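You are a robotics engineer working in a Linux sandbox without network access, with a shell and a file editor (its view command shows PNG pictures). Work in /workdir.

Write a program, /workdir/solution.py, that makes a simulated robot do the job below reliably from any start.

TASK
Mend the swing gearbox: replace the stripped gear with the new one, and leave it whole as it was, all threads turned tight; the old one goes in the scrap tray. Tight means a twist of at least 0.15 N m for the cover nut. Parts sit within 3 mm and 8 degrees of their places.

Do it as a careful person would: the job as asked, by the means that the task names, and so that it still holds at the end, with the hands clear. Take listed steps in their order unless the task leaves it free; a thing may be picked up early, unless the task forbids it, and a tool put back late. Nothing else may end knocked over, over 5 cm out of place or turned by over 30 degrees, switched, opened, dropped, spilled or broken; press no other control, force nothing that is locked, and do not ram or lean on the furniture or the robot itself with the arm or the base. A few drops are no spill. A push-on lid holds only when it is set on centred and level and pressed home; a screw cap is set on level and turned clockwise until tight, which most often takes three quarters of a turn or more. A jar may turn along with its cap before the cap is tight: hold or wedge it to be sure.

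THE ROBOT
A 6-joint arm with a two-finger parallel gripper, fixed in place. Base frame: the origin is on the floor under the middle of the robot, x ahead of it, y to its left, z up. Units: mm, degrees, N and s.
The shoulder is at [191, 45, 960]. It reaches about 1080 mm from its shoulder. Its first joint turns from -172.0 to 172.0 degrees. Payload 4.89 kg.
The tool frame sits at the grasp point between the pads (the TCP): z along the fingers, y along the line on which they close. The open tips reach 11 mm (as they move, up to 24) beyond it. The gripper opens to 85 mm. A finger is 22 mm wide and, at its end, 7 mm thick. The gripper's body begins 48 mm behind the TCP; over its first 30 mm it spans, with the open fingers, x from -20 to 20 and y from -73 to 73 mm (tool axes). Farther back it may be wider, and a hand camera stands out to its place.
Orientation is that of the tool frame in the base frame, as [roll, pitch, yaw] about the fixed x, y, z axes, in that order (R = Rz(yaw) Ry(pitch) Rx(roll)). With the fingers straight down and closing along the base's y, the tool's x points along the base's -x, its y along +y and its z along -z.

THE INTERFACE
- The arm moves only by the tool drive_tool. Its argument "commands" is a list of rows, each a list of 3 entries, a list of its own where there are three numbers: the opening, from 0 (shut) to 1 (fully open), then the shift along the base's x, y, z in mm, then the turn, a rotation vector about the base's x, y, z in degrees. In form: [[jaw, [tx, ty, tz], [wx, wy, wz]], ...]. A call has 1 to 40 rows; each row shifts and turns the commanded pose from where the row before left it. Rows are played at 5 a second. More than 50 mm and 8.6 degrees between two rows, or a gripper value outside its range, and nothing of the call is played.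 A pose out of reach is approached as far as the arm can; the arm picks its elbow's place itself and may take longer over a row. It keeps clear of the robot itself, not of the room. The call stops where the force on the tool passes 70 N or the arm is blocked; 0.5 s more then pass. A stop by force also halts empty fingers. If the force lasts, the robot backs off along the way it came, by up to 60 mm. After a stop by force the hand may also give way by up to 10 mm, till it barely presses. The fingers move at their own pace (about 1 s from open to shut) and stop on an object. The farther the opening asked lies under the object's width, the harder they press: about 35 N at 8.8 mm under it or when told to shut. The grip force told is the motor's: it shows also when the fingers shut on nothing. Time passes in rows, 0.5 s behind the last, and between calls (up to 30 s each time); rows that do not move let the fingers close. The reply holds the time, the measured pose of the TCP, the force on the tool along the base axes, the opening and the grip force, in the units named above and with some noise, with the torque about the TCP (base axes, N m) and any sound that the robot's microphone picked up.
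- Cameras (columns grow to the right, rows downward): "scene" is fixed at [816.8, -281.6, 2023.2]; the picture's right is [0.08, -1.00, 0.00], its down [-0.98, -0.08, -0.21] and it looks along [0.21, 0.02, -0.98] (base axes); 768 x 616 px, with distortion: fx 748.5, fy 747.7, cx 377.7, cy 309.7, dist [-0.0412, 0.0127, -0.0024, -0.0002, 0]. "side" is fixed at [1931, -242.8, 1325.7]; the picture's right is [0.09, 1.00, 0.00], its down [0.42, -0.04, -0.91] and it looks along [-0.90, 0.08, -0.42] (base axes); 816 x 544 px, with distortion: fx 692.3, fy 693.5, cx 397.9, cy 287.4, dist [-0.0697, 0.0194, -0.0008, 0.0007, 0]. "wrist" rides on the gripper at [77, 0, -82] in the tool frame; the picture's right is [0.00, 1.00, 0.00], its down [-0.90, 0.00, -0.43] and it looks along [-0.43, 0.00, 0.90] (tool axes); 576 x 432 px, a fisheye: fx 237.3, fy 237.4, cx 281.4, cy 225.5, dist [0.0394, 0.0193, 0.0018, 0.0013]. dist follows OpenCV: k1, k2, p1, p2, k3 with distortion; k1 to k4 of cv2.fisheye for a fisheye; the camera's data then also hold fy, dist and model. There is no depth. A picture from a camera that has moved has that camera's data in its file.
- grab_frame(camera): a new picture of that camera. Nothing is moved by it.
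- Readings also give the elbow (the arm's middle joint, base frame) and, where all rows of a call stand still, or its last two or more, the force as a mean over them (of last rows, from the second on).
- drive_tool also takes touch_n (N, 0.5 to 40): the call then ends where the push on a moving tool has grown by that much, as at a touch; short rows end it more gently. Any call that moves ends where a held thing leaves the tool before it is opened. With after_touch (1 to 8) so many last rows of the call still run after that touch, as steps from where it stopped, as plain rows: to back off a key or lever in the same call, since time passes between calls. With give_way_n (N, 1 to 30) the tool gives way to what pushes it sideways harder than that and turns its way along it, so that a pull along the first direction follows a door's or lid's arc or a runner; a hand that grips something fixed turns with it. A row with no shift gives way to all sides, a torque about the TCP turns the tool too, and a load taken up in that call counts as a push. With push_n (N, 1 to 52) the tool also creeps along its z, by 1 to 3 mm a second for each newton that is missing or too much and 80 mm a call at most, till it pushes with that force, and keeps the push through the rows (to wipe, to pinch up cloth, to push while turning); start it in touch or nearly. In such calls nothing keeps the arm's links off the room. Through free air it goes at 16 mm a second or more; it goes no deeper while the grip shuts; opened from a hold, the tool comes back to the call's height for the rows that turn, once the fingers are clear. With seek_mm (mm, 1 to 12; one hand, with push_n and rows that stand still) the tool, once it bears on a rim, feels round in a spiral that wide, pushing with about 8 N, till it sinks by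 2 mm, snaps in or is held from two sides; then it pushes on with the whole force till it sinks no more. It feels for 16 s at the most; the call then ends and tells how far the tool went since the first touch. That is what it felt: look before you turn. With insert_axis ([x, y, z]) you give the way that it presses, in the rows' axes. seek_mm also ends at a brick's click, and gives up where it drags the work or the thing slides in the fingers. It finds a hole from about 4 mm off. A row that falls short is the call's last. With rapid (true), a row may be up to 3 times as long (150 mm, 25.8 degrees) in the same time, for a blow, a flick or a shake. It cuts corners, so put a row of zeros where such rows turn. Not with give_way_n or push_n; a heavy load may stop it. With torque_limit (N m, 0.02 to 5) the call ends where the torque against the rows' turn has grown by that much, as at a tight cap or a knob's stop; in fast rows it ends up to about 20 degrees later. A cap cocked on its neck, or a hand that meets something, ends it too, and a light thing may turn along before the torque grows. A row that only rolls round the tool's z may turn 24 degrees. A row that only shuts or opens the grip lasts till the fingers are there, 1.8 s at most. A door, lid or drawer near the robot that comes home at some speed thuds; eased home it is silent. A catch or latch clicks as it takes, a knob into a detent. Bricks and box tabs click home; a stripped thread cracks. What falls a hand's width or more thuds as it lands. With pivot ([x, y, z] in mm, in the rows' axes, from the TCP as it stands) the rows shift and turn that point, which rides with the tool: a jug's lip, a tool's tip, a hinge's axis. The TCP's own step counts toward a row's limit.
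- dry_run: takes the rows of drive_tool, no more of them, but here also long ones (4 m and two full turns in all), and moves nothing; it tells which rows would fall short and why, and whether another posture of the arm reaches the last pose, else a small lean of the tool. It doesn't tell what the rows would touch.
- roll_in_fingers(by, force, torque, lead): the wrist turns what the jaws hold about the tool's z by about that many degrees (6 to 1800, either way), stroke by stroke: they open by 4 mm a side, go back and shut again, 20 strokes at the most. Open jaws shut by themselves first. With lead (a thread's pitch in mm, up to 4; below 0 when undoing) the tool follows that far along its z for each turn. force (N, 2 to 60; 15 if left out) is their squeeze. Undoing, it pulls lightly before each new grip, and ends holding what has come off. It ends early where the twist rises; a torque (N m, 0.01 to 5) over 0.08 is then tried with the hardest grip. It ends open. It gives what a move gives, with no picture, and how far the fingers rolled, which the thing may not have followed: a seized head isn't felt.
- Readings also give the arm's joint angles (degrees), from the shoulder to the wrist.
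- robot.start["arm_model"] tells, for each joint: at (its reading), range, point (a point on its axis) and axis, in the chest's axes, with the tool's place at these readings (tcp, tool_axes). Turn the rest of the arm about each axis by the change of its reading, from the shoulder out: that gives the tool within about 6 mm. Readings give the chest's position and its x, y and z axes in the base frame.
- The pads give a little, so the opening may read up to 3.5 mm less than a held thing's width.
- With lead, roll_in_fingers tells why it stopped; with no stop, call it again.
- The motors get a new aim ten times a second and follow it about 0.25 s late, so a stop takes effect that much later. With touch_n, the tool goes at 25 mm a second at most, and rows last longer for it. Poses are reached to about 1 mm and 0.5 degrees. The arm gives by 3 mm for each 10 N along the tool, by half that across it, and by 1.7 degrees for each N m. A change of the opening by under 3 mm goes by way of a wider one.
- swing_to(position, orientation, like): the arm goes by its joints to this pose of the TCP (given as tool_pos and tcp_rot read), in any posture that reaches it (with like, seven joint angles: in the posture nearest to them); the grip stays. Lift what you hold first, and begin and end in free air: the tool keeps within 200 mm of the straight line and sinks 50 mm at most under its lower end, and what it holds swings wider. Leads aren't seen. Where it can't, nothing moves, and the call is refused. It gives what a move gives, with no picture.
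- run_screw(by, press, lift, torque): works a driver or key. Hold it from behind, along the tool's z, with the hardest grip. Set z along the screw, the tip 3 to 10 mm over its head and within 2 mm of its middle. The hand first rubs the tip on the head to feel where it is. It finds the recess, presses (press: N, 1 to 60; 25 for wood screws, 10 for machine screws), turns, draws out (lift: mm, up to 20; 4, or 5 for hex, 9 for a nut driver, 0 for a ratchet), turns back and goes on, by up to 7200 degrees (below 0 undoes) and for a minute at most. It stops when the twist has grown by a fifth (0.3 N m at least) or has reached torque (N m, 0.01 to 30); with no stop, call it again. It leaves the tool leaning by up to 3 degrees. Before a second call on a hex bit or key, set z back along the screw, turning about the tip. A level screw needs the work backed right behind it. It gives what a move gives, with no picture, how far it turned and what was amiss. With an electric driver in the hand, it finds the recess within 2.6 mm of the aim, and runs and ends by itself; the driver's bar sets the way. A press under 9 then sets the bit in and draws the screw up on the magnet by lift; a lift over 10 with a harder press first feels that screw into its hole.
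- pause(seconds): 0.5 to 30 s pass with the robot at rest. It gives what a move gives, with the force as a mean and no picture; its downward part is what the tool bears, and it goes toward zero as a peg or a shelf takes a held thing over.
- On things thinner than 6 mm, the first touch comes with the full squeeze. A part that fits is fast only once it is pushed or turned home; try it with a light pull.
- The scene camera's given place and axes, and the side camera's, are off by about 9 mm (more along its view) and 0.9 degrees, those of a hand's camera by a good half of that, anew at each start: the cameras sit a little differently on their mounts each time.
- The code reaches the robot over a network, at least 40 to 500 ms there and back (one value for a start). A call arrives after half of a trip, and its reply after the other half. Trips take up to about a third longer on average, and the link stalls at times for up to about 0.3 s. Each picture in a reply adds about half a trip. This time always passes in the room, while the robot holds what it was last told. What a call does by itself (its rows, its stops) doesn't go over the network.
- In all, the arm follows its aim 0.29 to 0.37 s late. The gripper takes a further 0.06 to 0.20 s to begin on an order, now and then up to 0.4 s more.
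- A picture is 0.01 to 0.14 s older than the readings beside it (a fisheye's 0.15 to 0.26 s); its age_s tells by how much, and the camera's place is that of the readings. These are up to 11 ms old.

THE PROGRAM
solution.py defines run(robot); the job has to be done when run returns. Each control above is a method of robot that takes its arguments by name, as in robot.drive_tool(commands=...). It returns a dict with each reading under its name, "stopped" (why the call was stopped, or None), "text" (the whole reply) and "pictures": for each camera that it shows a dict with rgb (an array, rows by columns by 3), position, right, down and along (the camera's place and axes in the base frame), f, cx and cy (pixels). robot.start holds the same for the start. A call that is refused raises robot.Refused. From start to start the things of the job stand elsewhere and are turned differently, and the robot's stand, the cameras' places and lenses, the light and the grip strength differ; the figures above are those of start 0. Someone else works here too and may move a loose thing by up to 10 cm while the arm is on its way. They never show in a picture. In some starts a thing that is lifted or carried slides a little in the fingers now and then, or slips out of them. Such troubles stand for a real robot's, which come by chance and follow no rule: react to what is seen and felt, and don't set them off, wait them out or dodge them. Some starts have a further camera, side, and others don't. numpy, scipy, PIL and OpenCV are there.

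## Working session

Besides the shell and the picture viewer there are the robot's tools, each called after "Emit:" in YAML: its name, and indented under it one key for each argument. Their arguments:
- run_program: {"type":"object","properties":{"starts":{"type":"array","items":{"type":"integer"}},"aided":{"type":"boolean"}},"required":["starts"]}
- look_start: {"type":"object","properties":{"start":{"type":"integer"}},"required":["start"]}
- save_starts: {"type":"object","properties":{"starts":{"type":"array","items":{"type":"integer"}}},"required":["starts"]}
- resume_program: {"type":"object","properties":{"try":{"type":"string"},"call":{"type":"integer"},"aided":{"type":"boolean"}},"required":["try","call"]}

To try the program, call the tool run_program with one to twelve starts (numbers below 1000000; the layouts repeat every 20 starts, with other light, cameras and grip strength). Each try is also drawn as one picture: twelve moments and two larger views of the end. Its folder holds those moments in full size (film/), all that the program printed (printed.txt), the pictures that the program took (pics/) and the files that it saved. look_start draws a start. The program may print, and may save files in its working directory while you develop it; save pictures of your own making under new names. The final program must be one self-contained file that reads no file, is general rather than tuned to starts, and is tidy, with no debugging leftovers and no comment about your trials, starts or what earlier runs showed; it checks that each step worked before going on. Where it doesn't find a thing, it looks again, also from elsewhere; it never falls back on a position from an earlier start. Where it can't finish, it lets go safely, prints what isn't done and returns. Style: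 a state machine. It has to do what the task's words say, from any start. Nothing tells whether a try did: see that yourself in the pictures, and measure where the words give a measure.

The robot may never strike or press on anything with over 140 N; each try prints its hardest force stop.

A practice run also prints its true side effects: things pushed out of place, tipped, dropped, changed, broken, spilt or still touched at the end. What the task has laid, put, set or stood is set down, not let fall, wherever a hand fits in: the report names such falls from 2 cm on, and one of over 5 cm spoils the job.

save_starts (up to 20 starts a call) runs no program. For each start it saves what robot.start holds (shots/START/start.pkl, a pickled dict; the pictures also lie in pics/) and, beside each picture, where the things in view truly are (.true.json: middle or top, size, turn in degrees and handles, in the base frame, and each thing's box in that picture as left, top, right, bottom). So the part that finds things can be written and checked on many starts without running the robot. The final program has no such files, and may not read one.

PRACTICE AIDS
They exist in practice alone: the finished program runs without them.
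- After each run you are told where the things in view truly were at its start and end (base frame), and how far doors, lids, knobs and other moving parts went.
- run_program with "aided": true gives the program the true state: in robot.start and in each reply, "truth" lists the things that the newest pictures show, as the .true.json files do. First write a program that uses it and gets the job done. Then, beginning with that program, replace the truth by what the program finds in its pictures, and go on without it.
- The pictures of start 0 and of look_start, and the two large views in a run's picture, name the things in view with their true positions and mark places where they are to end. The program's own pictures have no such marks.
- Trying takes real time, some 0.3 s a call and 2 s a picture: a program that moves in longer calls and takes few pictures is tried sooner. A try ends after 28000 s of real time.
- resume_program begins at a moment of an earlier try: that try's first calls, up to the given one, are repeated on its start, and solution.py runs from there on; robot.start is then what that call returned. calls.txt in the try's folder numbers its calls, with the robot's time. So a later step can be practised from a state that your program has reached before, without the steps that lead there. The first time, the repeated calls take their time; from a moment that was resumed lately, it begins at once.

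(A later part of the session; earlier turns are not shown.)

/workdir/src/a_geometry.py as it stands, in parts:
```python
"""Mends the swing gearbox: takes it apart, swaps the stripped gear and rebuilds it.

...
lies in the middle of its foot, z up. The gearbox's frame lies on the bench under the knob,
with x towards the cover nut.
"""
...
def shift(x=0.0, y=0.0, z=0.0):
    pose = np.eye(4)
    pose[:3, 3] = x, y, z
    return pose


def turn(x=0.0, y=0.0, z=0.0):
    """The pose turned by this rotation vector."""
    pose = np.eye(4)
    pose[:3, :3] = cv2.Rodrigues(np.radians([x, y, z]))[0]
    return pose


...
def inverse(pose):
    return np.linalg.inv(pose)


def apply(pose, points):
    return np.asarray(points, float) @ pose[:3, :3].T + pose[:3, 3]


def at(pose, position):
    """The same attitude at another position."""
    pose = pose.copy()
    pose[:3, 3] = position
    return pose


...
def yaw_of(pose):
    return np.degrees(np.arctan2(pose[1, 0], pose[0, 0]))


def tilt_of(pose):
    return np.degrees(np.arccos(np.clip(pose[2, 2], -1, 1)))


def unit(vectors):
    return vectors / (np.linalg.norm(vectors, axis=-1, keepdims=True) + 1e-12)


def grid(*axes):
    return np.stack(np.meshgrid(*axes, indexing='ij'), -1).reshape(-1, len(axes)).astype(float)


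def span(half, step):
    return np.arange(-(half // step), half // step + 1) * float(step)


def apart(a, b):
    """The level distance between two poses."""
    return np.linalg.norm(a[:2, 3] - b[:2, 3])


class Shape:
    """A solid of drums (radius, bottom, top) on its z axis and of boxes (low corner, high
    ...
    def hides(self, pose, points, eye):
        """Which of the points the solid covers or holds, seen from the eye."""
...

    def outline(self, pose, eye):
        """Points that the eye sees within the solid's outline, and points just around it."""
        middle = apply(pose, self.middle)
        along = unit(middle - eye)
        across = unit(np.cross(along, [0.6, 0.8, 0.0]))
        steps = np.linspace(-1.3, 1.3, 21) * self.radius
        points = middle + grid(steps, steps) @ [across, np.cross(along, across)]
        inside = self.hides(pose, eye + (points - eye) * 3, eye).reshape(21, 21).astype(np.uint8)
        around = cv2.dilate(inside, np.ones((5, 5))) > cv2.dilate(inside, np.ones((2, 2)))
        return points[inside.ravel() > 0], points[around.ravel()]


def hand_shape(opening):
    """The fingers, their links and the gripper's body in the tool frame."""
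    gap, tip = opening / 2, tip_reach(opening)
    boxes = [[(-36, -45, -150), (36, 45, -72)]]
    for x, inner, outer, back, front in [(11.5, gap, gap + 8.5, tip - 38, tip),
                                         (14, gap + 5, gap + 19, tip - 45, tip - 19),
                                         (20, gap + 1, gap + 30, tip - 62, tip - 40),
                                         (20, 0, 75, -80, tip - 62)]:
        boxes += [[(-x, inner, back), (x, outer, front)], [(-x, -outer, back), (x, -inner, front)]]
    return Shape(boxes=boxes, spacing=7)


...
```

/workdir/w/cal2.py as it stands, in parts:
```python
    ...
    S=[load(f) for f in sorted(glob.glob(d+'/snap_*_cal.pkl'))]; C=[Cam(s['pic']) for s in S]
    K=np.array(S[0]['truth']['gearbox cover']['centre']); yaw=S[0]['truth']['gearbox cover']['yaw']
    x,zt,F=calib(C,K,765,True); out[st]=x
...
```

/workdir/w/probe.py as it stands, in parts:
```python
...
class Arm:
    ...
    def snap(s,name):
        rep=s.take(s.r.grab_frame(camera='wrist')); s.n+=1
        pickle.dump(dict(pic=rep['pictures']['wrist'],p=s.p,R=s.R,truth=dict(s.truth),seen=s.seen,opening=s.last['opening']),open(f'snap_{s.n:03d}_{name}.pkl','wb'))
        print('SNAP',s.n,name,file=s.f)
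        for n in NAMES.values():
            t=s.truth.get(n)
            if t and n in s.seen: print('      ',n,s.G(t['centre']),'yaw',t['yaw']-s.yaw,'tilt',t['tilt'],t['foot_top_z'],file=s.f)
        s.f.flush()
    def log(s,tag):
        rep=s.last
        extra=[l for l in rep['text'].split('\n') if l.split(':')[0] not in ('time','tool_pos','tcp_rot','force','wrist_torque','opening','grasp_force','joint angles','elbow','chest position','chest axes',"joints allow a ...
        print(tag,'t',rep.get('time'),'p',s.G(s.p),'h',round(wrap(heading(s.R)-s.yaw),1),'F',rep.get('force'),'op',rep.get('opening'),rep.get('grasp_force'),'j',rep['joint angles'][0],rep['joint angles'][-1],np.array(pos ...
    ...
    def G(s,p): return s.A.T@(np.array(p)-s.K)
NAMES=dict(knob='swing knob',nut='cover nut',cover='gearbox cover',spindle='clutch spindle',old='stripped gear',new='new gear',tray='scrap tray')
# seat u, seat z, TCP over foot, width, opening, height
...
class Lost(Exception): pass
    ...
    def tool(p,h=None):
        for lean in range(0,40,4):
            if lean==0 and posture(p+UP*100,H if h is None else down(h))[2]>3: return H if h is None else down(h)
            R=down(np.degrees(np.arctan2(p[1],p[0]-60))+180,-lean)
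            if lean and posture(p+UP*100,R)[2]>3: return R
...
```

View /workdir/w/m.png

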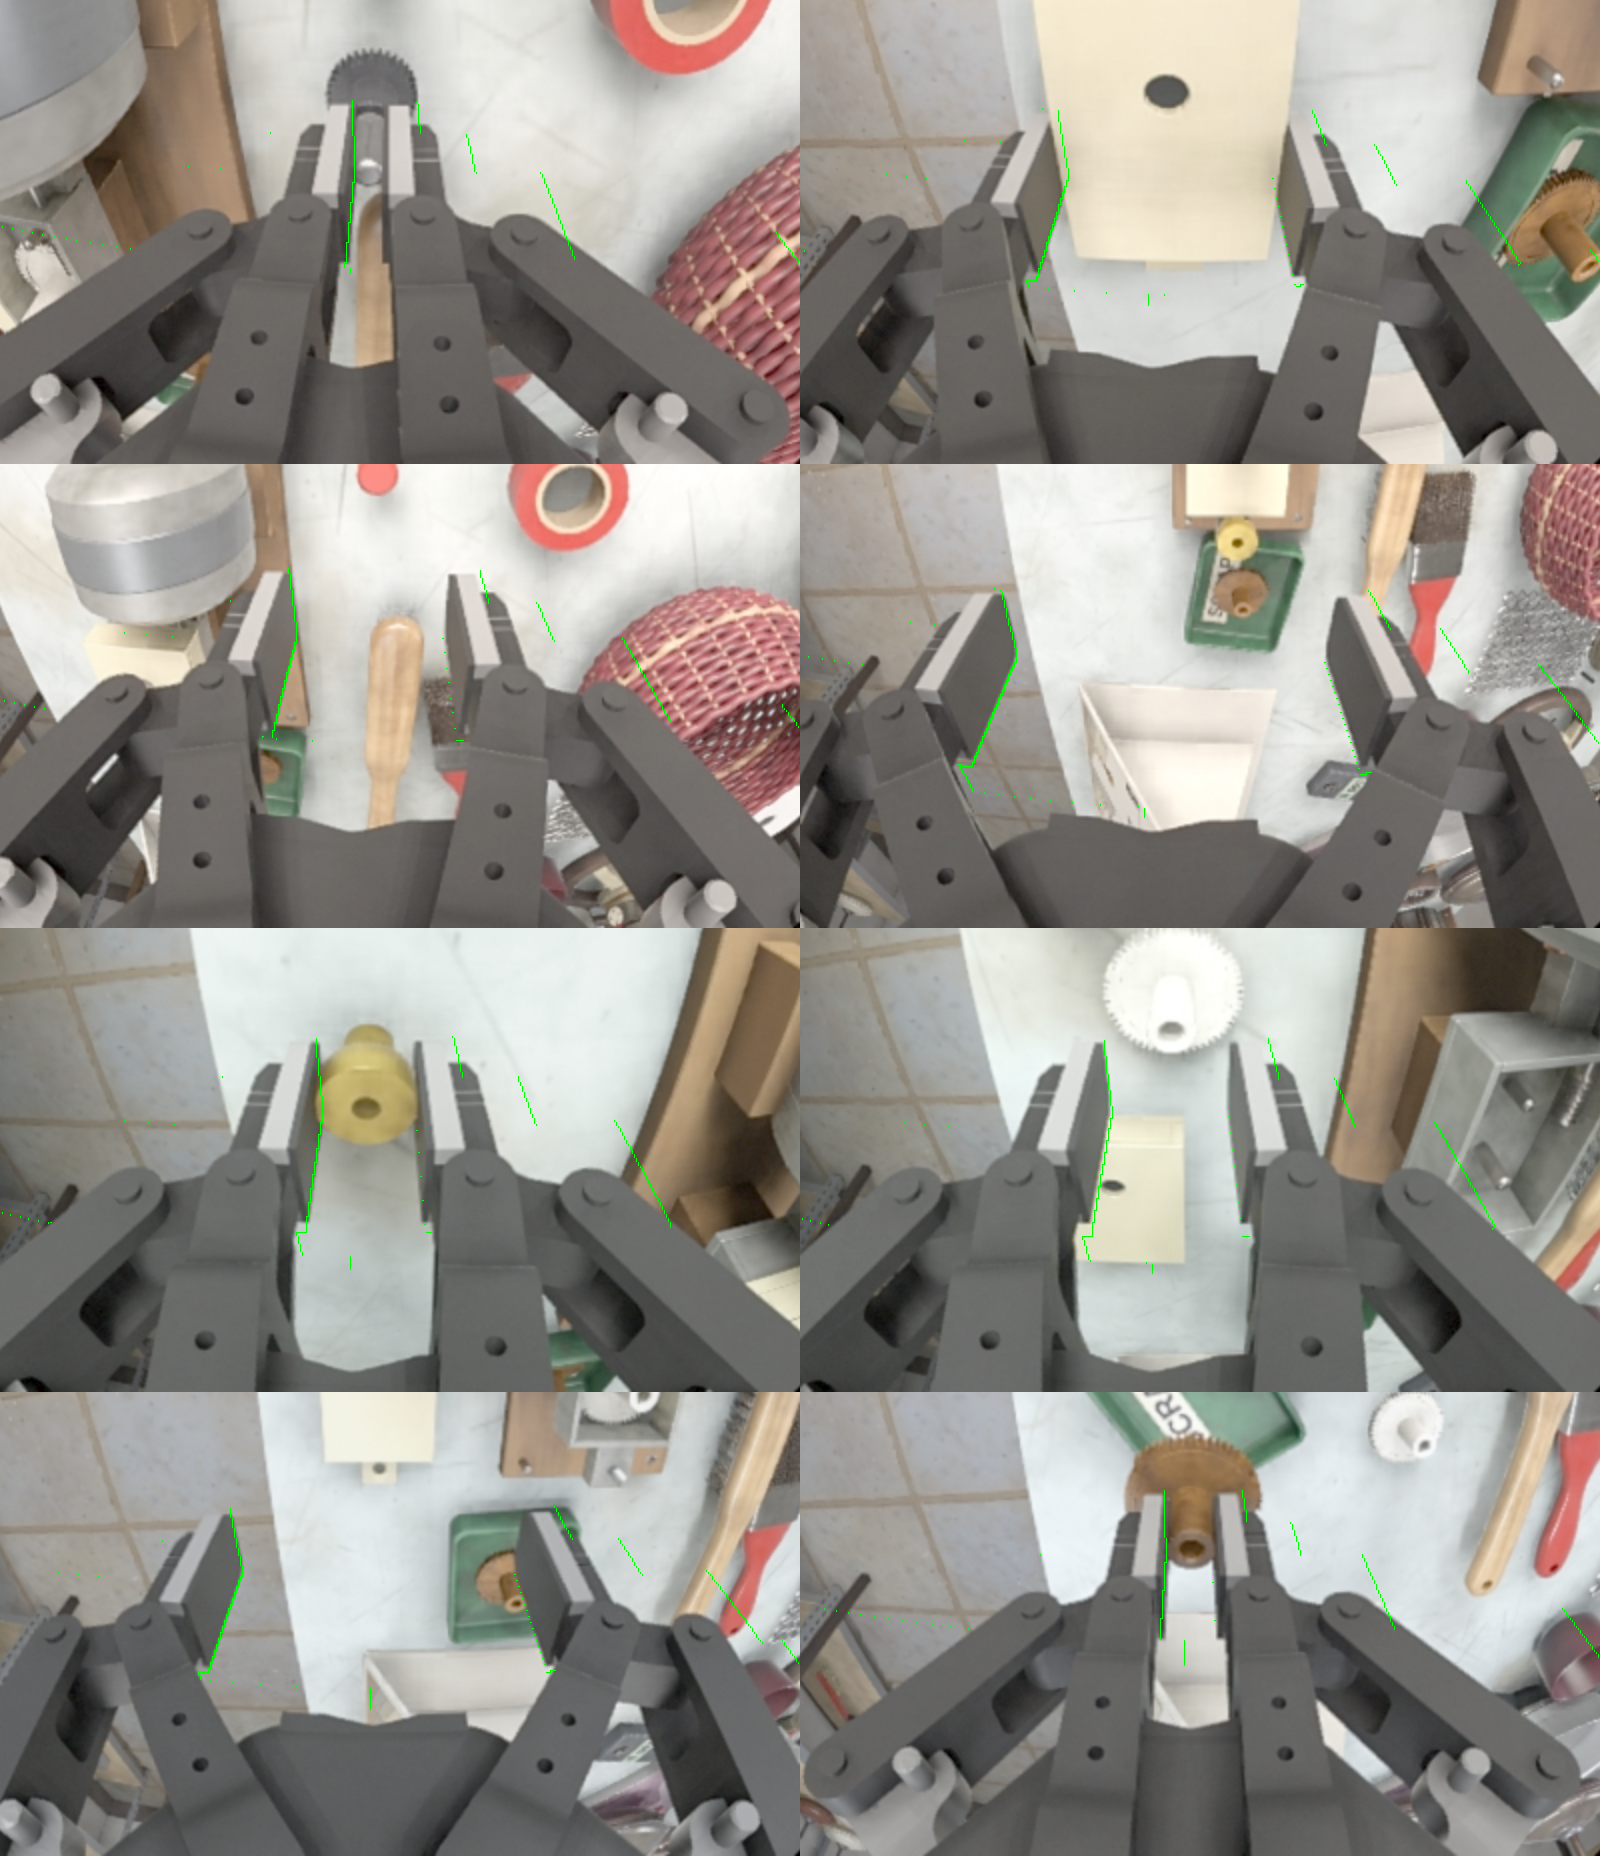

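```bash
cd /workdir; python3 - <<'E'
s=open('src/a_geometry.py').read()
s=s.replace("(14, gap + 5, gap + 19, tip - 45, tip - 19)","(14, gap + 5, gap + 15, tip - 45, tip - 16)").replace("(20, gap + 1, gap + 30, tip - 62, tip - 40)","(20, gap + 1, gap + 32, tip - 62, tip - 42)")
open('src/a_geometry.py','w').write(s)
E
cat > src/b_parts.py <<'E'


# ---------------------------------------------------------------- the things of the job

@dataclass(eq=False)
class Part:
    name: str
    shape: Shape
    colour: tuple               # ranges of log(red / green), log(green / blue) and log(lightness)
    seat: tuple = (0, 0)        # x and z of its foot in the gearbox's frame
    width: float = 0            # where the fingers hold it
    opening: float = 0          # of the fingers, to come and go
    tips: float = 0             # height of the finger tips over its foot
    entry: float = 0            # height over its seat from which it can meet anything
    grip_x: float = 0
    is_round: bool = True


def gear_shape():
    return Shape([(21.4, 0, 5.2), (6.8, 5.2, 28.3)], holes=[(0, 3.3, 28.3, 1), (0, 3.3, 0, -1)])


KNOB = Part('knob', Shape([(7.8, 0, 13), (9.9, 13, 21), (8.8, 21, 23)]),
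            ((0.6, 3), (-0.4, 0.5), (-1.8, 0)), seat=(0, 84), width=20, opening=40, tips=4.5, entry=11)
NUT = Part('cover nut', Shape([(6.8, 0, 16), (11.6, 16, 25.7)], holes=[(0, 3.2, 25.7, 1), (0, 3.2, 0, -1)]),
           ((0, 0.4), (0.5, 3), (-1.8, 0.2)), seat=(69.5, 64), width=24, opening=42, tips=15, entry=9)
COVER = Part('cover', Shape(boxes=[[(-25.8, -28.9, 0), (58.2, 28.9, 16.5)], [(58.2, -9.6, 0), (79.4, 9.6, 4)]],
                            holes=[(0, 5, 16.5, 1), (69.5, 3.6, 4, 1), (69.5, 3.6, 0, -1)], spacing=2),
             ((-0.05, 0.15), (0.1, 0.5), (-0.8, 0.3)), seat=(0, 60), width=58, opening=78, tips=6, entry=22,
             grip_x=20, is_round=False)
SPINDLE = Part('clutch spindle', Shape([(7, 0, 8), (13.8, 8, 14.6), (7.6, 14.6, 28.6), (4.4, 28.6, 50.2)]),
               ((-0.2, 0.2), (-0.3, 0.2), (-4, -1)), seat=(0, 44), width=9, opening=28, tips=31.5, entry=21)
OLD_GEAR = Part('stripped gear', gear_shape(),
                ((0.25, 0.9), (0.3, 1.2), (-2.2, -0.3)), seat=(27.6, 44), width=14, opening=28, tips=13, entry=21)
NEW_GEAR = Part('new gear', gear_shape(),
                ((-0.12, 0.12), (-0.12, 0.15), (-0.6, 0.5)), seat=(27.6, 44), width=14, opening=28, tips=13, entry=21)
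TRAY = Part('scrap tray', Shape(boxes=[[(-50, -40, 0), (50, 40, 4)],
                                       [(-50, -40, 0), (-47, 40, 22)], [(47, -40, 0), (50, 40, 22)],
                                       [(-50, -40, 0), (50, -37, 22)], [(-50, 37, 0), (50, 40, 22)]], spacing=4),
            ((-2, -0.25), (0.1, 1), (-3.5, -0.3)), is_round=False)
E
cat > src/c_vision.py <<'E'


# ---------------------------------------------------------------- vision

class View:
    """A picture, its camera and the things (shape, pose) known to block its sight."""

    def __init__(self, picture, mount=np.zeros(6), blinds=()):
        self.rgb = np.ascontiguousarray(picture['rgb'], np.uint8)
        self.soft = cv2.GaussianBlur(self.rgb.astype(np.float32), (0, 0), 0.7)
        self.focal = np.array([picture['f'], picture.get('fy', picture['f'])])
        self.centre = np.array([picture['cx'], picture['cy']])
        self.fisheye = picture.get('model') == 'fisheye'
        self.lens = np.array(picture.get('dist', np.zeros(5)), float)
        left, _, right = np.linalg.svd(np.array([picture['right'], picture['down'], picture['along']]).T)
        self.stated = shift(*picture['position'])
        self.stated[:3, :3] = left @ right
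        self.blinds = list(blinds)
        self.remount(mount)

    def remount(self, mount):
        """Corrects the stated camera pose by a shift and a turn in the camera's own axes."""
        self.pose = self.stated @ shift(*mount[:3]) @ turn(*mount[3:])
        self.eye = self.pose[:3, 3]

    def project(self, points):
        local = (points - self.eye) @ self.pose[:3, :3]
        k = self.lens
        if self.fisheye:
            off = np.hypot(local[..., 0], local[..., 1]) + 1e-9
            angle = np.arctan2(off, local[..., 2])
            a = angle ** 2
            bent = local[..., :2] * (angle * (1 + a * (k[0] + a * (k[1] + a * (k[2] + a * k[3])))) / off)[..., None]
        else:
            flat = (local[..., :2] / local[..., 2:].clip(1e-3)).clip(-1.5, 1.5)
            a = (flat ** 2).sum(-1, keepdims=True)
            skew = np.array([k[3], k[2]])
            bent = flat * (1 + a * (k[0] + a * (k[1] + a * k[4])) + 2 * (flat @ skew)[..., None]) + a * skew
        return bent * self.focal + self.centre

    def sees(self, points):
        pixels = self.project(points)
        seen = ((pixels > 3) & (pixels < np.array(self.rgb.shape[1::-1]) - 4)).all(1)
        if self.fisheye:
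            seen &= np.linalg.norm(pixels - self.centre, axis=1) < 1.12 * self.focal[0]
        for shape, pose in self.blinds:
            seen &= ~shape.hides(pose, points, self.eye)
        return seen

    def nearest_edges(self, pixels, normals, reach):
        """How far along each normal the clearest colour step lies, and its strength."""
        steps = span(reach + 1, 0.5)
        where = (pixels[:, None] + steps[:, None] * normals[:, None]).astype(np.float32)
        colours = cv2.remap(self.soft, where[..., 0], where[..., 1], cv2.INTER_CUBIC)
        slope = np.linalg.norm(colours[:, 2:] - colours[:, :-2], axis=2)
        before, here, after, steps = slope[:, :-2], slope[:, 1:-1], slope[:, 2:], steps[2:-2]
        peaks = np.where((here >= before) & (here > after), np.sqrt(here) * np.exp(-0.5 * (steps / reach) ** 2), 0)
        best = np.arange(len(pixels)), peaks.argmax(1)
        bend = np.minimum(before[best] - 2 * here[best] + after[best], -1e-6)
        return steps[best[1]] + (0.25 * (before[best] - after[best]) / bend).clip(-1, 1), here[best] * (peaks[best] > 0)


class Plan:
    """A view redrawn on a level square around a centre, for matching parts against."""

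    def __init__(self, view, centre, half, pitch=1.0):
        self.view, self.centre, self.pitch = view, np.array(centre, float), pitch
        self.axis = span(half, pitch)
        count = len(self.axis)
        self.points = self.centre + grid(self.axis, self.axis, [0])
        pixels = view.project(self.points).reshape(count, count, 2).astype(np.float32)
        self.rgb = cv2.remap(view.soft, pixels[..., 0], pixels[..., 1], cv2.INTER_LINEAR)
        coarse = self.points.reshape(count, count, 3)[1::3, 1::3]
        seen = view.sees(coarse.reshape(-1, 3)).reshape(coarse.shape[:2]).astype(np.uint8)
        self.seen = cv2.resize(seen, (count, count), interpolation=cv2.INTER_NEAREST) > 0
        self.seen[[0, -1]] = self.seen[:, [0, -1]] = False
        self.hues = self.read_hues()
        self.grain = self.read_grain()
        self.matches = {}

    def read_hues(self):
        """Colour ratios and lightness, measured against the light grey of the bench."""
        sample = self.view.soft[::6, ::6].reshape(-1, 3) + 6
        greyish = sample[(sample.min(1) > 0.7 * sample.max(1)) & (sample.min(1) > 40)]
        white = np.full(3, 200.0)
        if len(greyish) > 50:
            level = greyish.sum(1)
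            white = np.median(greyish[level >= np.percentile(level, 70)], axis=0)
        ratio = (self.rgb + 6) / white.astype(np.float32)
        red, green, blue = np.log(ratio).transpose(2, 0, 1)
        return np.stack([red - green, green - blue, np.log(ratio.mean(2))], -1)

    def read_grain(self):
        """The direction of the edge at each cell, its angle doubled, as a complex number."""
        smooth = cv2.GaussianBlur(np.sqrt(self.rgb + 6), (0, 0), 0.9)
        along_x, along_y = np.gradient(smooth, axis=(0, 1))
        grain = ((along_x + 1j * along_y) ** 2).sum(2)
        energy = cv2.GaussianBlur((along_x ** 2 + along_y ** 2).sum(2), (0, 0), 1.5)
        grain = grain / (0.5 * np.abs(grain) + 0.5 * energy + 0.012) * self.seen
        return grain.astype(np.complex64)

    def match(self, part):
        """How well each cell has the part's colour, from 0 to 1."""
        if part not in self.matches:
            low, high = np.array(part.colour, np.float32).T
            beyond = np.maximum(low - self.hues, self.hues - high).clip(0) / np.float32([0.07, 0.07, 0.25])
            self.matches[part] = np.exp(-0.5 * (beyond ** 2).sum(2)) * self.seen
        return self.matches[part]

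    def flatten(self, points):
        eye = self.view.eye
        return eye[:2] + (points[..., :2] - eye[:2]) * (eye[2] - self.centre[2]) / (eye[2] - points[..., 2:])

    def cells(self, points):
        index = np.rint((self.flatten(points) - self.centre[:2] - self.axis[0]) / self.pitch).astype(np.int32)
        index = index.clip(0, len(self.axis) - 1)
        return index[..., 0], index[..., 1]

    def mean(self, values, cells, least=0.6):
        """Means over the cells in sight. Where few of them are, the mean fades."""
        return values.sum(-1) / np.maximum(self.seen[cells].sum(-1), least * values.shape[-1] + 1e-6)

    def judge(self, part, pose, shifts=np.zeros((1, 3))):
        """For each shift of the pose: how well the part's edges show, and how well its colour."""
        points, ways = part.shape.edges(pose, self.view.eye)
        way = unit(self.flatten(points + 0.1 * ways) - self.flatten(points)) @ [1, 1j]
        cells = self.cells(points + shifts[:, None])
        edges = self.mean(-(self.grain[cells] * way.conj() ** 2).real, cells)
        inside, around = (self.cells(p + shifts[:, None]) for p in part.shape.outline(pose, self.view.eye))
        match = self.match(part)
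        return edges, self.mean(match[inside], inside), self.mean(match[around], around)
E
cat > w/ds.py <<'E'
import sys,glob,pickle,os,time
src=''.join(open(f).read() for f in sorted(glob.glob('/workdir/src/*.py')))
exec(compile(src,'all','exec'))
np.set_printoptions(suppress=True,precision=2,linewidth=220)
load=lambda f:pickle.load(open(f,'rb'))
Mo=load('/workdir/w/mounts2.pkl')
TN={KNOB:'swing knob',NUT:'cover nut',COVER:'gearbox cover',SPINDLE:'clutch spindle',OLD_GEAR:'stripped gear',NEW_GEAR:'new gear',TRAY:'scrap tray'}
SH={KNOB:'knob',NUT:'nut',COVER:'cover',SPINDLE:'spindle',OLD_GEAR:'old',NEW_GEAR:'new'}
def snaps(st,pat): return sorted(glob.glob(f'/workdir/runs/01[34]_start{st}/snap_*{pat}.pkl'))
def view(f,st):
    d=load(f); T=np.eye(4); T[:3,:3]=d['R']; T[:3,3]=d['p']
    v=View(d['pic'],Mo[st],[(hand_shape(d['opening']),T)]); v.tool=T; v.d=d; return v
def true(d,part,dz=-.8):
    t=d['truth'].get(TN[part])
    if t is None: return None
    T=shift(*t['centre'][:2],t['foot_top_z'][0]+dz)@turn(z=t['yaw'])
    return T@shift(-26.7) if part is COVER else T
def overlay(v,items,centre,h=60,sc=4):
    q0=np.round(v.project(np.array(centre,float))).astype(int)-h
    im=cv2.warpAffine(v.rgb,np.array([[sc,0,-q0[0]*sc],[0,sc,-q0[1]*sc]],float),(2*h*sc,2*h*sc),flags=cv2.INTER_CUBIC)
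    for sh,T in items:
        P,_=sh.edges(T,v.eye); P=P[v.sees(P)]
        for q in (v.project(P)-q0)*sc: cv2.circle(im,tuple(np.round(q*4).astype(int)),4,(0,255,0),-1,cv2.LINE_AA,2)
    return im
def mont(ims,cols,out='/workdir/w/m.png'):
    ims=list(ims)
    while len(ims)%cols: ims.append(ims[0]*0)
    cv2.imwrite(out,np.vstack([np.hstack(ims[i:i+cols]) for i in range(0,len(ims),cols)])[...,::-1])
E
cat > w/col.py <<'E'
from ds import *
for part in TN:
    rows=[];J=[]
    for st in range(16):
        fs=snaps(st,SH[part]+'_over')+snaps(st,SH[part]+'_near')+snaps(st,SH[part]+'_parked')+snaps(st,SH[part]+'_fitted') if part is not TRAY else snaps(st,'cal')[:4:3]
        if part in (KNOB,NUT,COVER,NEW_GEAR): fs+=snaps(st,'cal')[:4:3]
        for f in fs:
            v=view(f,st); T=true(v.d,part)
            if T is None or TN[part] not in v.d['seen']: continue
            pl=Plan(v,apply(T,part.shape.middle),90); ins,_=part.shape.outline(T,v.eye); c=pl.cells(ins); h=pl.hues[c][pl.seen[c]]
            if len(h)<20: continue
            rows.append(np.percentile(h,[25,50,75],axis=0)); e,i,a=pl.judge(part,T,grid([-1,0,1],[-1,0,1],[0])); k=e.argmax(); J.append((e[k],i[k],a[k]))
    R=np.array(rows); print(part.name,len(R))
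    for k in range(3): print('    q25',np.percentile(R[:,0,k],[0,5,50]),'med',np.percentile(R[:,1,k],[0,5,50,95,100]),'q75',np.percentile(R[:,2,k],[50,95,100]))
    print('    judge',np.percentile(J,[0,5,50,95],axis=0).T.tolist().__repr__()[:0],*np.percentile(J,[0,5,50,95],axis=0).T)
E
cd w; time python3 col.py
```

```text
knob 100
    q25 [0.58 0.65 0.82] med [0.63 0.72 0.94 1.11 1.19] q75 [1.03 1.16 1.22]
    q25 [-0.02 -0.01  0.06] med [-0.02  0.01  0.08  0.13  0.17] q75 [0.13 0.19 0.22]
    q25 [-1.   -0.85 -0.71] med [-0.84 -0.78 -0.63 -0.44 -0.36] q75 [-0.58 -0.41 -0.31]
    judge  [0.84 0.86 0.94 1.06] [0.82 0.84 0.9  0.96] [0.   0.   0.   0.03]
cover nut 100
    q25 [-0.    0.02  0.08] med [-0.    0.03  0.15  0.21  0.24] q75 [0.18 0.23 0.25]
    q25 [-0.01  0.07  0.48] med [0.03 0.18 0.59 0.75 0.79] q75 [0.66 0.8  0.82]
    q25 [-0.89 -0.76 -0.47] med [-0.71 -0.64 -0.22  0.04  0.1 ] q75 [-0.13  0.08  0.15]
    judge  [0.82 0.85 1.   1.09] [0.05 0.12 0.83 0.98] [0.   0.   0.01 0.06]
cover 100
    q25 [-0.    0.01  0.06] med [0.   0.04 0.06 0.08 0.09] q75 [0.07 0.09 0.1 ]
    q25 [0.03 0.07 0.13] med [0.07 0.1  0.14 0.16 0.18] q75 [0.15 0.17 0.19]
    q25 [-0.31 -0.24 -0.11] med [-0.2  -0.13 -0.03  0.12  0.16] q75 [0.02 0.14 0.19]
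    judge  [0.76 0.83 0.94 1.04] [0.69 0.86 0.96 0.99] [0.09 0.14 0.29 0.43]
clutch spindle 67
    q25 [-0.07 -0.03  0.01] med [-0.06 -0.03  0.01  0.04  0.05] q75 [0.03 0.06 0.07]
    q25 [-0.1  -0.08 -0.04] med [-0.09 -0.06 -0.03  0.    0.  ] q75 [-0.    0.02  0.04]
    q25 [-1.8  -1.78 -1.33] med [-1.54 -1.44 -1.12 -0.89 -0.79] q75 [-0.73 -0.53 -0.49]
    judge  [0.51 0.56 0.76 0.86] [0.64 0.68 0.75 0.86] [0.02 0.03 0.22 0.68]
stripped gear 28
    q25 [0.21 0.23 0.3 ] med [0.25 0.28 0.34 0.41 0.43] q75 [0.39 0.45 0.46]
    q25 [0.09 0.13 0.25] med [0.15 0.19 0.32 0.48 0.49] q75 [0.42 0.57 0.58]
    q25 [-1.39 -1.37 -1.13] med [-1.24 -1.21 -0.96 -0.82 -0.73] q75 [-0.78 -0.6  -0.59]
    judge  [0.67 0.68 0.77 0.84] [0.32 0.46 0.86 0.99] [0.   0.   0.01 0.05]
new gear 77
    q25 [-0.03 -0.    0.03] med [-0.02  0.    0.03  0.06  0.07] q75 [0.04 0.06 0.07]
    q25 [-0.07 -0.03  0.  ] med [-0.06 -0.02  0.01  0.03  0.05] q75 [0.02 0.04 0.05]
    q25 [-0.41 -0.35 -0.03] med [-0.31 -0.24  0.02  0.15  0.2 ] q75 [0.06 0.17 0.21]
    judge  [0.6  0.67 0.82 0.99] [0.96 0.98 1.   1.  ] [0.25 0.4  1.   1.  ]
scrap tray 32
    q25 [-0.44 -0.43 -0.35] med [-0.37 -0.37 -0.29 -0.23 -0.19] q75 [-0.16 -0.08 -0.04]
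    q25 [0.1  0.1  0.14] med [0.15 0.15 0.21 0.25 0.26] q75 [0.25 0.29 0.31]
    q25 [-1.56 -1.48 -1.19] med [-1.22 -1.18 -0.96 -0.69 -0.6 ] q75 [-0.75 -0.54 -0.46]
    judge  [0.64 0.66 0.75 0.8 ] [0.6  0.63 0.74 0.78] [0.   0.   0.   0.01]
real	0m32.409s
user	0m28.924s
sys	0m1.266s
```

```bash
cd /workdir; python3 - <<'E'
s=open('src/b_parts.py').read()
for a,b in [("((0.6, 3), (-0.4, 0.5), (-1.8, 0))","((0.5, 3), (-0.2, 0.35), (-1.8, 0))"),("((0, 0.4), (0.5, 3), (-1.8, 0.2))","((0, 0.3), (0.35, 2), (-1.4, 0.3))"),
("((-0.05, 0.15), (0.1, 0.5), (-0.8, 0.3))","((0.02, 0.14), (0.11, 0.3), (-0.7, 0.3))"),("((-0.2, 0.2), (-0.3, 0.2), (-4, -1))","((-0.12, 0.1), (-0.15, 0.08), (-4, -0.85))"),
("((0.25, 0.9), (0.3, 1.2), (-2.2, -0.3))","((0.22, 0.6), (0.17, 0.8), (-2, -0.5))"),("((-0.12, 0.12), (-0.12, 0.15), (-0.6, 0.5))","((-0.06, 0.1), (-0.09, 0.07), (-0.55, 0.5))"),("((-2, -0.25), (0.1, 1), (-3.5, -0.3))","((-1, -0.18), (0.08, 0.5), (-2.5, -0.4))")]:
    assert a in s; s=s.replace(a,b)
open('src/b_parts.py','w').write(s)
s=open('src/c_vision.py').read()
s=s.replace("np.float32([0.07, 0.07, 0.25])","np.float32([0.04, 0.04, 0.2])")
s=s[:s.index("    def judge")]+'''    def judge(self, part, pose, shifts=np.zeros((1, 3))):
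        """For each shift of the pose, how well the part's edges and its colour show there."""
        points, ways = part.shape.edges(pose, self.view.eye)
        way = unit(self.flatten(points + 0.1 * ways) - self.flatten(points)) @ [1, 1j]
        cells = self.cells(points + shifts[:, None])
        edges = self.mean(-(self.grain[cells] * way.conj() ** 2).real, cells)
        cells = self.cells(part.shape.face(pose, self.view.eye) + shifts[:, None])
        return edges + 0.5 * np.minimum(self.mean(self.match(part)[cells], cells) / 0.7, 1) - 0.5

    def best_shift(self, part, pose, shifts):
        scores = self.judge(part, pose, shifts)
        return scores.max(), shift(*shifts[scores.argmax()]) @ pose

    def search(self, part, attitudes, count=4):
        """The likeliest poses of the part in the square. An attitude is a pose of it whose
        height holds and whose place on the level is open."""
        size = int(0.8 * part.shape.radius / self.pitch) | 1
        colour = cv2.blur(self.match(part), (size, size))
        relief = cv2.blur(np.abs(self.grain), (2 * size + 1, 2 * size + 1))
        found = []
        for attitude in attitudes:
            middle = apply(attitude, part.shape.middle)
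            for x, y in grid(*[span(self.axis[-1], 36)] * 2):
                tile = np.r_[self.centre[:2] + (x, y), middle[2]]
                shifts = grid(span(18, 2), span(18, 2), [0])
                cells = self.cells(tile + shifts)
                promise = np.minimum(colour[cells], 0.6) * (relief[cells] > 0.15)
                shifts = shifts[promise > min(0.5, 0.5 * part.shape.radius / 50)]
                if len(shifts):
                    found.append(self.best_shift(part, shift(*(tile - middle)) @ attitude, shifts))
        found.sort(key=lambda item: -item[0])
        return [pose for _, pose in found[:count]]


def refine(views, members, pose, leeway, axes=None, reaches=(4, 3, 2, 1.5, 1.5)):
    """Fits a pose to the edges in the views. Members (shape, place) ride on the pose. Leeway
    tells how far it may plausibly shift along and turn about the axes."""
    frame = at(np.eye(4) if axes is None else axes, pose[:3, 3])
    leeway = np.array(leeway, float)
    free = np.flatnonzero(leeway)
    change = np.zeros(6)

    def motion(step):
        return frame @ shift(*step[:3]) @ turn(*step[3:]) @ inverse(frame)

    for reach in reaches:
        normal, target = np.diag(leeway[free] ** -2), -change[free] / leeway[free] ** 2
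        now = motion(change)
        placed = [(shape, now @ pose @ place) for shape, place in members]
        nudges = [motion(change + 0.01 * np.eye(6)[k]) @ inverse(now) for k in free]
        for view in views:
            points, ways = (np.vstack(a) for a in zip(*(shape.edges(p, view.eye) for shape, p in placed)))
            seen = view.sees(points)
            for shape, p in placed:
                seen &= ~shape.hides(p, points, view.eye)
            if seen.sum() < 10:
                continue
            points, ways = points[seen], ways[seen]
            pixels = view.project(points)
            across = unit(view.project(points + 0.1 * ways) - pixels)[:, ::-1] * (1, -1)
            offset, strength = view.nearest_edges(pixels, across, reach)
            slopes = np.array([((view.project(apply(n, points)) - pixels) * across).sum(1) / 0.01 for n in nudges])
            weighted = slopes * 0.3 * np.minimum(strength / 15, 1) / (1 + (2 * offset / reach) ** 2)
            normal, target = normal + weighted @ slopes.T, target + weighted @ offset
        change[free] += np.linalg.solve(normal, target)
    return motion(change) @ pose


def fit(plan, part, guess, leeway, axes=None):
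    """The part's pose near a guess, and how well the picture bears it out."""
    pose = refine([plan.view], [(part.shape, np.eye(4))], guess, leeway, axes)
    return plan.judge(part, pose)[0], pose
'''
open('src/c_vision.py','w').write(s)
s=open('src/a_geometry.py').read()
i=s.index("    def outline"); j=s.index("def hand_shape")
s=s[:i]+'''    def face(self, pose, eye):
        """Points that the eye sees within the solid's outline."""
        middle = apply(pose, self.middle)
        along = unit(middle - eye)
        across = unit(np.cross(along, [0.6, 0.8, 0.0]))
        steps = np.linspace(-1, 1, 15) * self.radius
        points = middle + grid(steps, steps) @ [across, np.cross(along, across)]
        return points[self.hides(pose, eye + (points - eye) * 3, eye)]


'''+s[j:]
open('src/a_geometry.py','w').write(s)
E
cat > w/t1.py <<'E'
from ds import *
def frame(st):
    d=load(snaps(st,'cal')[0]); return true(d,COVER)
for part in TN:
    E=[];t0=time.time();n=0
    for st in range(16):
        Gf=frame(st)
        if part is TRAY: fs=snaps(st,'cal')[:4:3]+snaps(st,'old_carried')
        else: fs=snaps(st,SH[part]+'_over')[-1:]+snaps(st,SH[part]+'_near')[-1:]+(snaps(st,'cal')[:4:3] if part is NEW_GEAR else [])
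        for f in fs:
            v=view(f,st); T=true(v.d,part)
            if T[2,3]>770: continue
            if 'old_carried' in f: v.blinds.append((OLD_GEAR.shape,true(v.d,OLD_GEAR)))
            pl=Plan(v,T[:3,3]+[7,-11,10],170); n+=1
            att=[shift(z=759.2)] if part.is_round else [shift(z=759.2)@turn(z=a) for a in range(0,360 if part is COVER else 180,8)]
            c=[fit(pl,part,g,(5,5,0,0,0,0 if part.is_round else 8)) for g in pl.search(part,att,8)]
            ok=[x for x in c if apart(x[1],T)<4]; bad=[x[0] for x in c if apart(x[1],T)>=4]
            if not ok: print('  missed',f[14:],pl.judge(part,T),bad); continue
            s,P=max(ok,key=lambda x:x[0]); e=Gf[:3,:3].T@(P-T)[:3,3]
            E.append((s,max(bad+[0]),e[0],e[1],0 if part.is_round else (yaw_of(P)-yaw_of(T)+90)%180-90))
            if s-max(bad+[0])<.2 or s<.55: print('  close',f[14:],round(s,2),np.array(bad))
    E=np.array(E); print(part.name,n,'time',round((time.time()-t0)/n,2),'score',np.percentile(E[:,0],[0,10,50]),'false',np.percentile(E[:,1],[50,90,100]),'err',E[:,2:].mean(0),E[:,2:].std(0),abs(E[:,2:]).max(0))
E
cd w; time python3 t1.py
```

```text
knob 24 time 0.34 score [0.85 0.86 0.93] false [0.28 0.35 0.42] err [-0.26  0.09  0.  ] [0.47 0.38 0.  ] [1.4  0.96 0.  ]
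  close 014_start14/snap_061_nut_over.pkl 0.51 [ 0.09  0.01 -0.14 -0.11 -0.15 -0.02 -0.12]
cover nut 24 time 0.44 score [0.51 0.8  1.08] false [0.36 0.45 0.47] err [-0.12  0.19  0.  ] [0.58 0.39 0.  ] [1.28 0.93 0.  ]
cover 24 time 6.76 score [0.95 0.97 1.  ] false [0.68 0.73 0.75] err [-0.36  0.21 -0.12] [0.38 0.48 0.18] [1.25 0.9  0.55]
clutch spindle 26 time 0.72 score [0.69 0.73 0.82] false [0.37 0.43 0.47] err [-0.71 -0.06  0.  ] [0.46 0.37 0.  ] [1.53 0.92 0.  ]Traceback (most recent call last):
  File "/workdir/w/t1.py", line 22, in <module>
    E=np.array(E); print(part.name,n,'time',round((time.time()-t0)/n,2),'score',np.percentile(E[:,0],[0,10,50]),'false',np.percentile(E[:,1],[50,90,100]),'err',E[:,2:].mean(0),E[:,2:].std(0),abs(E[:,2:]).max(0))
                                                  ~~~~~~~~~~~~~~~~^~
ZeroDivisionError: float division by zero

real	3m20.903s
user	3m30.378s
sys	0m1.092s
```

```bash
cd /workdir/w; sed -i 's/^for part in TN:/for part in (NEW_GEAR,TRAY):/' t1.py; time python3 t1.py
cat > t2.py <<'E'
from ds import *
# in-hand fits
ims=[]
for part in SH:
    E=[]
    for st in range(16):
        for f in snaps(st,SH[part]+'_grip')+snaps(st,SH[part]+'_carried')+snaps(st,SH[part]+'_above')+snaps(st,SH[part]+'_lowered'):
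            v=view(f,st); T=true(v.d,part)
            if v.d['opening']<5 or tilt_of(v.tool@turn(x=180))>3: continue
            nom={KNOB:28,NUT:38,COVER:26.5,SPINDLE:56,OLD_GEAR:40,NEW_GEAR:40}[part]+.8
            g=v.tool@shift(part.grip_x,0,nom)@turn(y=180)
            pl=Plan(v,apply(g,part.shape.middle),80)
            s,g2=pl.best_shift(part,g,grid(span(2,1),[0],np.arange(-3,14,.7))@v.tool[:3,:3].T)
            g2=at(g2,g[:3,3]+v.tool[:3,2]*((g2-g)[:3,3]@v.tool[:3,2]))
            s,P=fit(pl,part,g2,(1,.7,4,0,1.5,0 if part.is_round else 1),v.tool)
            e=v.tool[:3,:3].T@(P-T)[:3,3]; E.append((s,*e,tilt_of(P),v.d['truth'][TN[part]]['tilt']))
            if s<.4 or abs(e).max()>2: print('   ',f[14:],round(s,2),e)
            if st==7 and ('above' in f or 'lowered' in f): ims.append(overlay(v,[(part.shape,P)],apply(P,part.shape.middle),48))
    E=np.array(E); print(part.name,len(E),'score',np.percentile(E[:,0],[0,10,50]),'err',E[:,1:].mean(0),E[:,1:].std(0))
mont(ims,4)
E
python3 t2.py
```

```text
  close 013_start0/snap_004_cal.pkl 0.62 [0.53 0.32 0.26 0.27 0.23 0.21 0.21]
  close 014_start12/snap_004_cal.pkl 0.62 [0.48 0.35 0.32 0.35 0.35 0.23 0.25]
new gear 60 time 1.24 score [0.61 0.7  0.8 ] false [0.39 0.46 0.53] err [ 0.05 -0.1   0.  ] [0.49 0.58 0.  ] [1.14 1.91 0.  ]
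  close 013_start0/snap_004_cal.pkl 0.75 [0.59 0.55 0.51 0.51 0.45 0.27]
  close 013_start0/snap_033_old_carried.pkl 0.66 [0.42 0.53 0.4  0.42 0.6  0.37]
  close 013_start1/snap_004_cal.pkl 0.77 [0.58 0.56 0.6  0.48 0.45]
  close 013_start2/snap_001_cal.pkl 0.64 [0.55 0.53 0.36 0.4  0.34 0.36]
  close 013_start2/snap_004_cal.pkl 0.69 [0.67 0.56 0.52 0.43 0.38 0.38]
  missed 013_start2/snap_033_old_carried.pkl [0.55] [np.float64(0.7803658483871567), np.float64(0.6956285556139035), np.float64(0.7797433900525559), np.float64(0.49839600389018024), np.float64(0.4106251826680345), np.float64(0.36003390532862667), np.float64(0.36003390532862667), np.float64(0.3780784236384871)]
  close 013_start3/snap_001_cal.pkl 0.67 [0.48 0.46 0.32 0.39 0.44]
  close 013_start3/snap_004_cal.pkl 0.8 [0.63 0.63 0.58 0.57 0.5  0.56]
  close 014_start4/snap_004_cal.pkl 0.74 [0.57 0.48 0.43 0.53 0.47 0.42]
  close 014_start5/snap_001_cal.pkl 0.72 [0.56 0.51 0.48 0.51 0.34 0.41]
  close 014_start5/snap_004_cal.pkl 0.77 [0.61 0.61 0.53 0.5  0.47 0.55]
  close 014_start6/snap_001_cal.pkl 0.73 [0.58 0.45 0.45 0.43]
  close 014_start6/snap_004_cal.pkl 0.78 [0.59 0.53 0.59 0.56 0.48 0.51]
  close 014_start6/snap_033_old_carried.pkl 0.56 [0.84 0.58 0.49 0.31 0.36 0.32]
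  close 014_start7/snap_004_cal.pkl 0.78 [0.65 0.58 0.56 0.53 0.49 0.51]
  close 014_start7/snap_033_old_carried.pkl 0.5 [0.8  0.6  0.47 0.45 0.39 0.33]
  close 014_start8/snap_001_cal.pkl 0.75 [0.57 0.58 0.47 0.48 0.4  0.38]
  close 014_start8/snap_004_cal.pkl 0.78 [0.59 0.58 0.5  0.49 0.49 0.48]
  close 014_start9/snap_001_cal.pkl 0.61 [0.48 0.41 0.47 0.5  0.55 0.26 0.25]
  close 014_start9/snap_004_cal.pkl 0.71 [0.61 0.54 0.55 0.53 0.5  0.5  0.47]
  close 014_start9/snap_033_old_carried.pkl 0.4 [0.6  0.57 0.47 0.43 0.33 0.4  0.54]
  close 014_start10/snap_001_cal.pkl 0.72 [0.57 0.55 0.54 0.52 0.54 0.52]
  close 014_start10/snap_033_old_carried.pkl 0.72 [0.53 0.72 0.49 0.45 0.45 0.41]
  close 014_start11/snap_001_cal.pkl 0.71 [0.46 0.53 0.41 0.39 0.41 0.4 ]
  close 014_start11/snap_033_old_carried.pkl 0.71 [0.58 0.65 0.41 0.51 0.44 0.5 ]
  close 014_start12/snap_004_cal.pkl 0.79 [0.66 0.59 0.6  0.5  0.43 0.61]
  close 014_start13/snap_001_cal.pkl 0.75 [0.65 0.48 0.44 0.44 0.53 0.59]
  close 014_start13/snap_004_cal.pkl 0.8 [0.62 0.54 0.58 0.51 0.51 0.48]
  close 014_start13/snap_033_old_carried.pkl 0.74 [0.66 0.5  0.54 0.51 0.48 0.52]
  close 014_start14/snap_004_cal.pkl 0.62 [0.73 0.57 0.65 0.53 0.5  0.47 0.52]
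  close 014_start14/snap_033_old_carried.pkl 0.79 [0.64 0.46 0.45 0.38 0.35]
  close 014_start15/snap_001_cal.pkl 0.71 [0.52 0.41 0.41 0.44 0.39]
scrap tray 46 time 3.53 score [0.4  0.63 0.74] false [0.58 0.66 0.84] err [ 0.7  -0.04 -0.69] [1.03 0.69 2.26] [3.33 1.89 9.88]
    013_start0/snap_073_knob_grip.pkl 0.48 [-1.46  0.06  2.76]
    013_start0/snap_075_knob_carried.pkl 0.53 [-1.56 -0.27  2.76]
    013_start0/snap_076_knob_above.pkl 0.4 [-0.76  0.32  1.32]
    013_start1/snap_012_knob_lowered.pkl 0.47 [-0.93 -0.48  2.11]
    013_start2/snap_075_knob_carried.pkl 0.27 [-0.41  0.54 14.16]
    013_start2/snap_076_knob_above.pkl 0.4 [ 0.29  0.01 14.8 ]
    013_start2/snap_012_knob_lowered.pkl 0.36 [ 0.19  0.33 -1.14]
    013_start3/snap_010_knob_grip.pkl 0.45 [-0.78 -0.8   3.83]
    013_start3/snap_074_knob_above.pkl 0.42 [-0.31 -0.67  2.22]
    014_start5/snap_073_knob_carried.pkl 0.39 [-1.03  0.4   1.97]
    014_start5/snap_012_knob_lowered.pkl 0.37 [ 0.97  0.78 -0.91]
    014_start6/snap_010_knob_grip.pkl 0.37 [ 0.87 -0.39 -0.23]
    014_start6/snap_071_knob_grip.pkl 0.5 [-1.02  0.19  3.15]
    014_start6/snap_073_knob_carried.pkl 0.42 [-1.94  0.75  3.74]
    014_start6/snap_074_knob_above.pkl 0.42 [-1.23 -0.24  2.44]
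    014_start6/snap_012_knob_lowered.pkl 0.35 [ 0.16 -0.22  0.13]
    014_start7/snap_010_knob_grip.pkl 0.42 [-0.96  0.3  13.19]
    014_start7/snap_073_knob_carried.pkl 0.28 [1.16 0.15 1.3 ]
    014_start7/snap_074_knob_above.pkl 0.28 [ 1.31 -0.06  0.88]
    014_start7/snap_012_knob_lowered.pkl 0.38 [-1.04 -0.05  1.38]
    014_start8/snap_071_knob_grip.pkl 0.54 [-0.61  0.06  2.87]
    014_start8/snap_073_knob_carried.pkl 0.48 [-0.75  0.31  2.96]
    014_start8/snap_074_knob_above.pkl 0.39 [-0.89 -0.43  1.4 ]
    014_start9/snap_012_knob_lowered.pkl 0.31 [ 0.86  0.24 -0.49]
    014_start10/snap_073_knob_carried.pkl 0.27 [-0.9  -0.65  0.38]
    014_start10/snap_074_knob_above.pkl 0.35 [-0.95 -0.05  0.9 ]
    014_start11/snap_071_knob_grip.pkl 0.4 [-0.91  0.37  2.29]
    014_start11/snap_073_knob_carried.pkl 0.31 [-1.01  0.54  1.63]
    014_start11/snap_074_knob_above.pkl 0.35 [-1.32  0.13  1.12]
    014_start11/snap_012_knob_lowered.pkl 0.4 [0.23 0.38 0.61]
    014_start12/snap_073_knob_carried.pkl 0.31 [0.19 0.79 1.14]
    014_start12/snap_074_knob_above.pkl 0.33 [ 0.68  0.33 15.8 ]
    014_start12/snap_012_knob_lowered.pkl 0.32 [-0.68  0.7  -0.01]
    014_start13/snap_010_knob_grip.pkl 0.42 [-0.04  0.01  2.17]
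    014_start14/snap_010_knob_grip.pkl 0.44 [-0.49  0.26  2.38]
    014_start14/snap_073_knob_carried.pkl 0.4 [-0.7   0.62  2.15]
    014_start15/snap_010_knob_grip.pkl 0.34 [ 0.11 -0.52  2.2 ]
    014_start15/snap_012_knob_lowered.pkl 0.4 [-0.66  0.31  0.68]
knob 68 score [0.27 0.32 0.42] err [-0.34  0.1   2.07  0.74  0.34] [0.78 0.44 3.26 0.41 0.56]
cover nut 68 score [0.51 0.67 0.82] err [-0.19  0.16  0.27  0.4   0.38] [0.51 0.45 0.73 0.18 0.54]
cover 68 score [0.8  0.85 0.94] err [ 0.22  0.25 -0.34  0.39  0.1 ] [0.42 0.44 0.54 0.27 0.3 ]
    013_start1/snap_026_spindle_grip.pkl 0.41 [ 1.26 -0.26  3.19]
    013_start1/snap_049_spindle_carried.pkl 0.69 [ 1.12 -0.21 -2.51]
    014_start6/snap_026_spindle_grip.pkl 0.53 [-0.51 -0.53  3.47]
    014_start7/snap_049_spindle_carried.pkl 0.44 [ 1.55 -0.21  2.03]
    014_start10/snap_026_spindle_grip.pkl 0.59 [-1.36  0.23  2.31]
    014_start12/snap_028_spindle_lowered.pkl 0.7 [ 2.11  0.06 -2.91]
    014_start13/snap_047_spindle_grip.pkl 0.8 [-1.33  0.55  2.1 ]
    014_start13/snap_028_spindle_lowered.pkl 0.83 [ 0.23  0.28 -2.17]
clutch spindle 66 score [0.41 0.43 0.63] err [ 0.36 -0.04 -0.27  0.36  0.26] [0.77 0.38 1.41 0.22 0.44]
    013_start0/snap_034_old_lowered.pkl 0.65 [ 2.25  0.38 -1.32]
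    013_start2/snap_033_old_carried.pkl 0.73 [ 1.74  0.11 -3.  ]
    013_start2/snap_034_old_lowered.pkl 0.66 [ 1.67  0.26 -2.78]
    014_start5/snap_031_old_grip.pkl 0.59 [ 2.38  0.68 -3.25]
    014_start5/snap_033_old_carried.pkl 0.66 [ 1.62 -0.53 -2.9 ]
    014_start5/snap_034_old_lowered.pkl 0.6 [ 0.96  0.22 -2.68]
    014_start7/snap_031_old_grip.pkl 0.48 [-0.48  0.44  3.71]
    014_start9/snap_034_old_lowered.pkl 0.66 [-0.98  0.39  2.21]
    014_start11/snap_031_old_grip.pkl 0.64 [ 0.84  0.64 -2.2 ]
    014_start14/snap_031_old_grip.pkl 0.66 [ 2.51  0.38 -2.29]
    014_start14/snap_033_old_carried.pkl 0.69 [ 1.64  0.43 -2.13]
    014_start14/snap_034_old_lowered.pkl 0.69 [ 2.29 -0.12 -3.01]
stripped gear 40 score [0.48 0.59 0.64] err [ 0.71  0.23 -1.02  0.43  0.07] [0.83 0.48 1.4  0.23 0.26]
    013_start1/snap_042_new_above.pkl 0.7 [ 1.34  0.75 -2.19]
    013_start3/snap_041_new_carried.pkl 0.57 [ 0.85  0.27 -2.51]
    014_start6/snap_042_new_above.pkl 0.6 [ 0.6  -0.25 -2.25]
    014_start7/snap_042_new_above.pkl 0.67 [ 0.84 -0.14 -2.12]
    014_start10/snap_042_new_above.pkl 0.66 [ 0.66  0.54 -2.62]
new gear 37 score [0.46 0.5  0.64] err [-0.18  0.04 -0.21  0.3   0.11] [0.77 0.39 1.23 0.17 0.31]
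real	3m58.428s
user	4m9.654s
sys	0m0.933s
```

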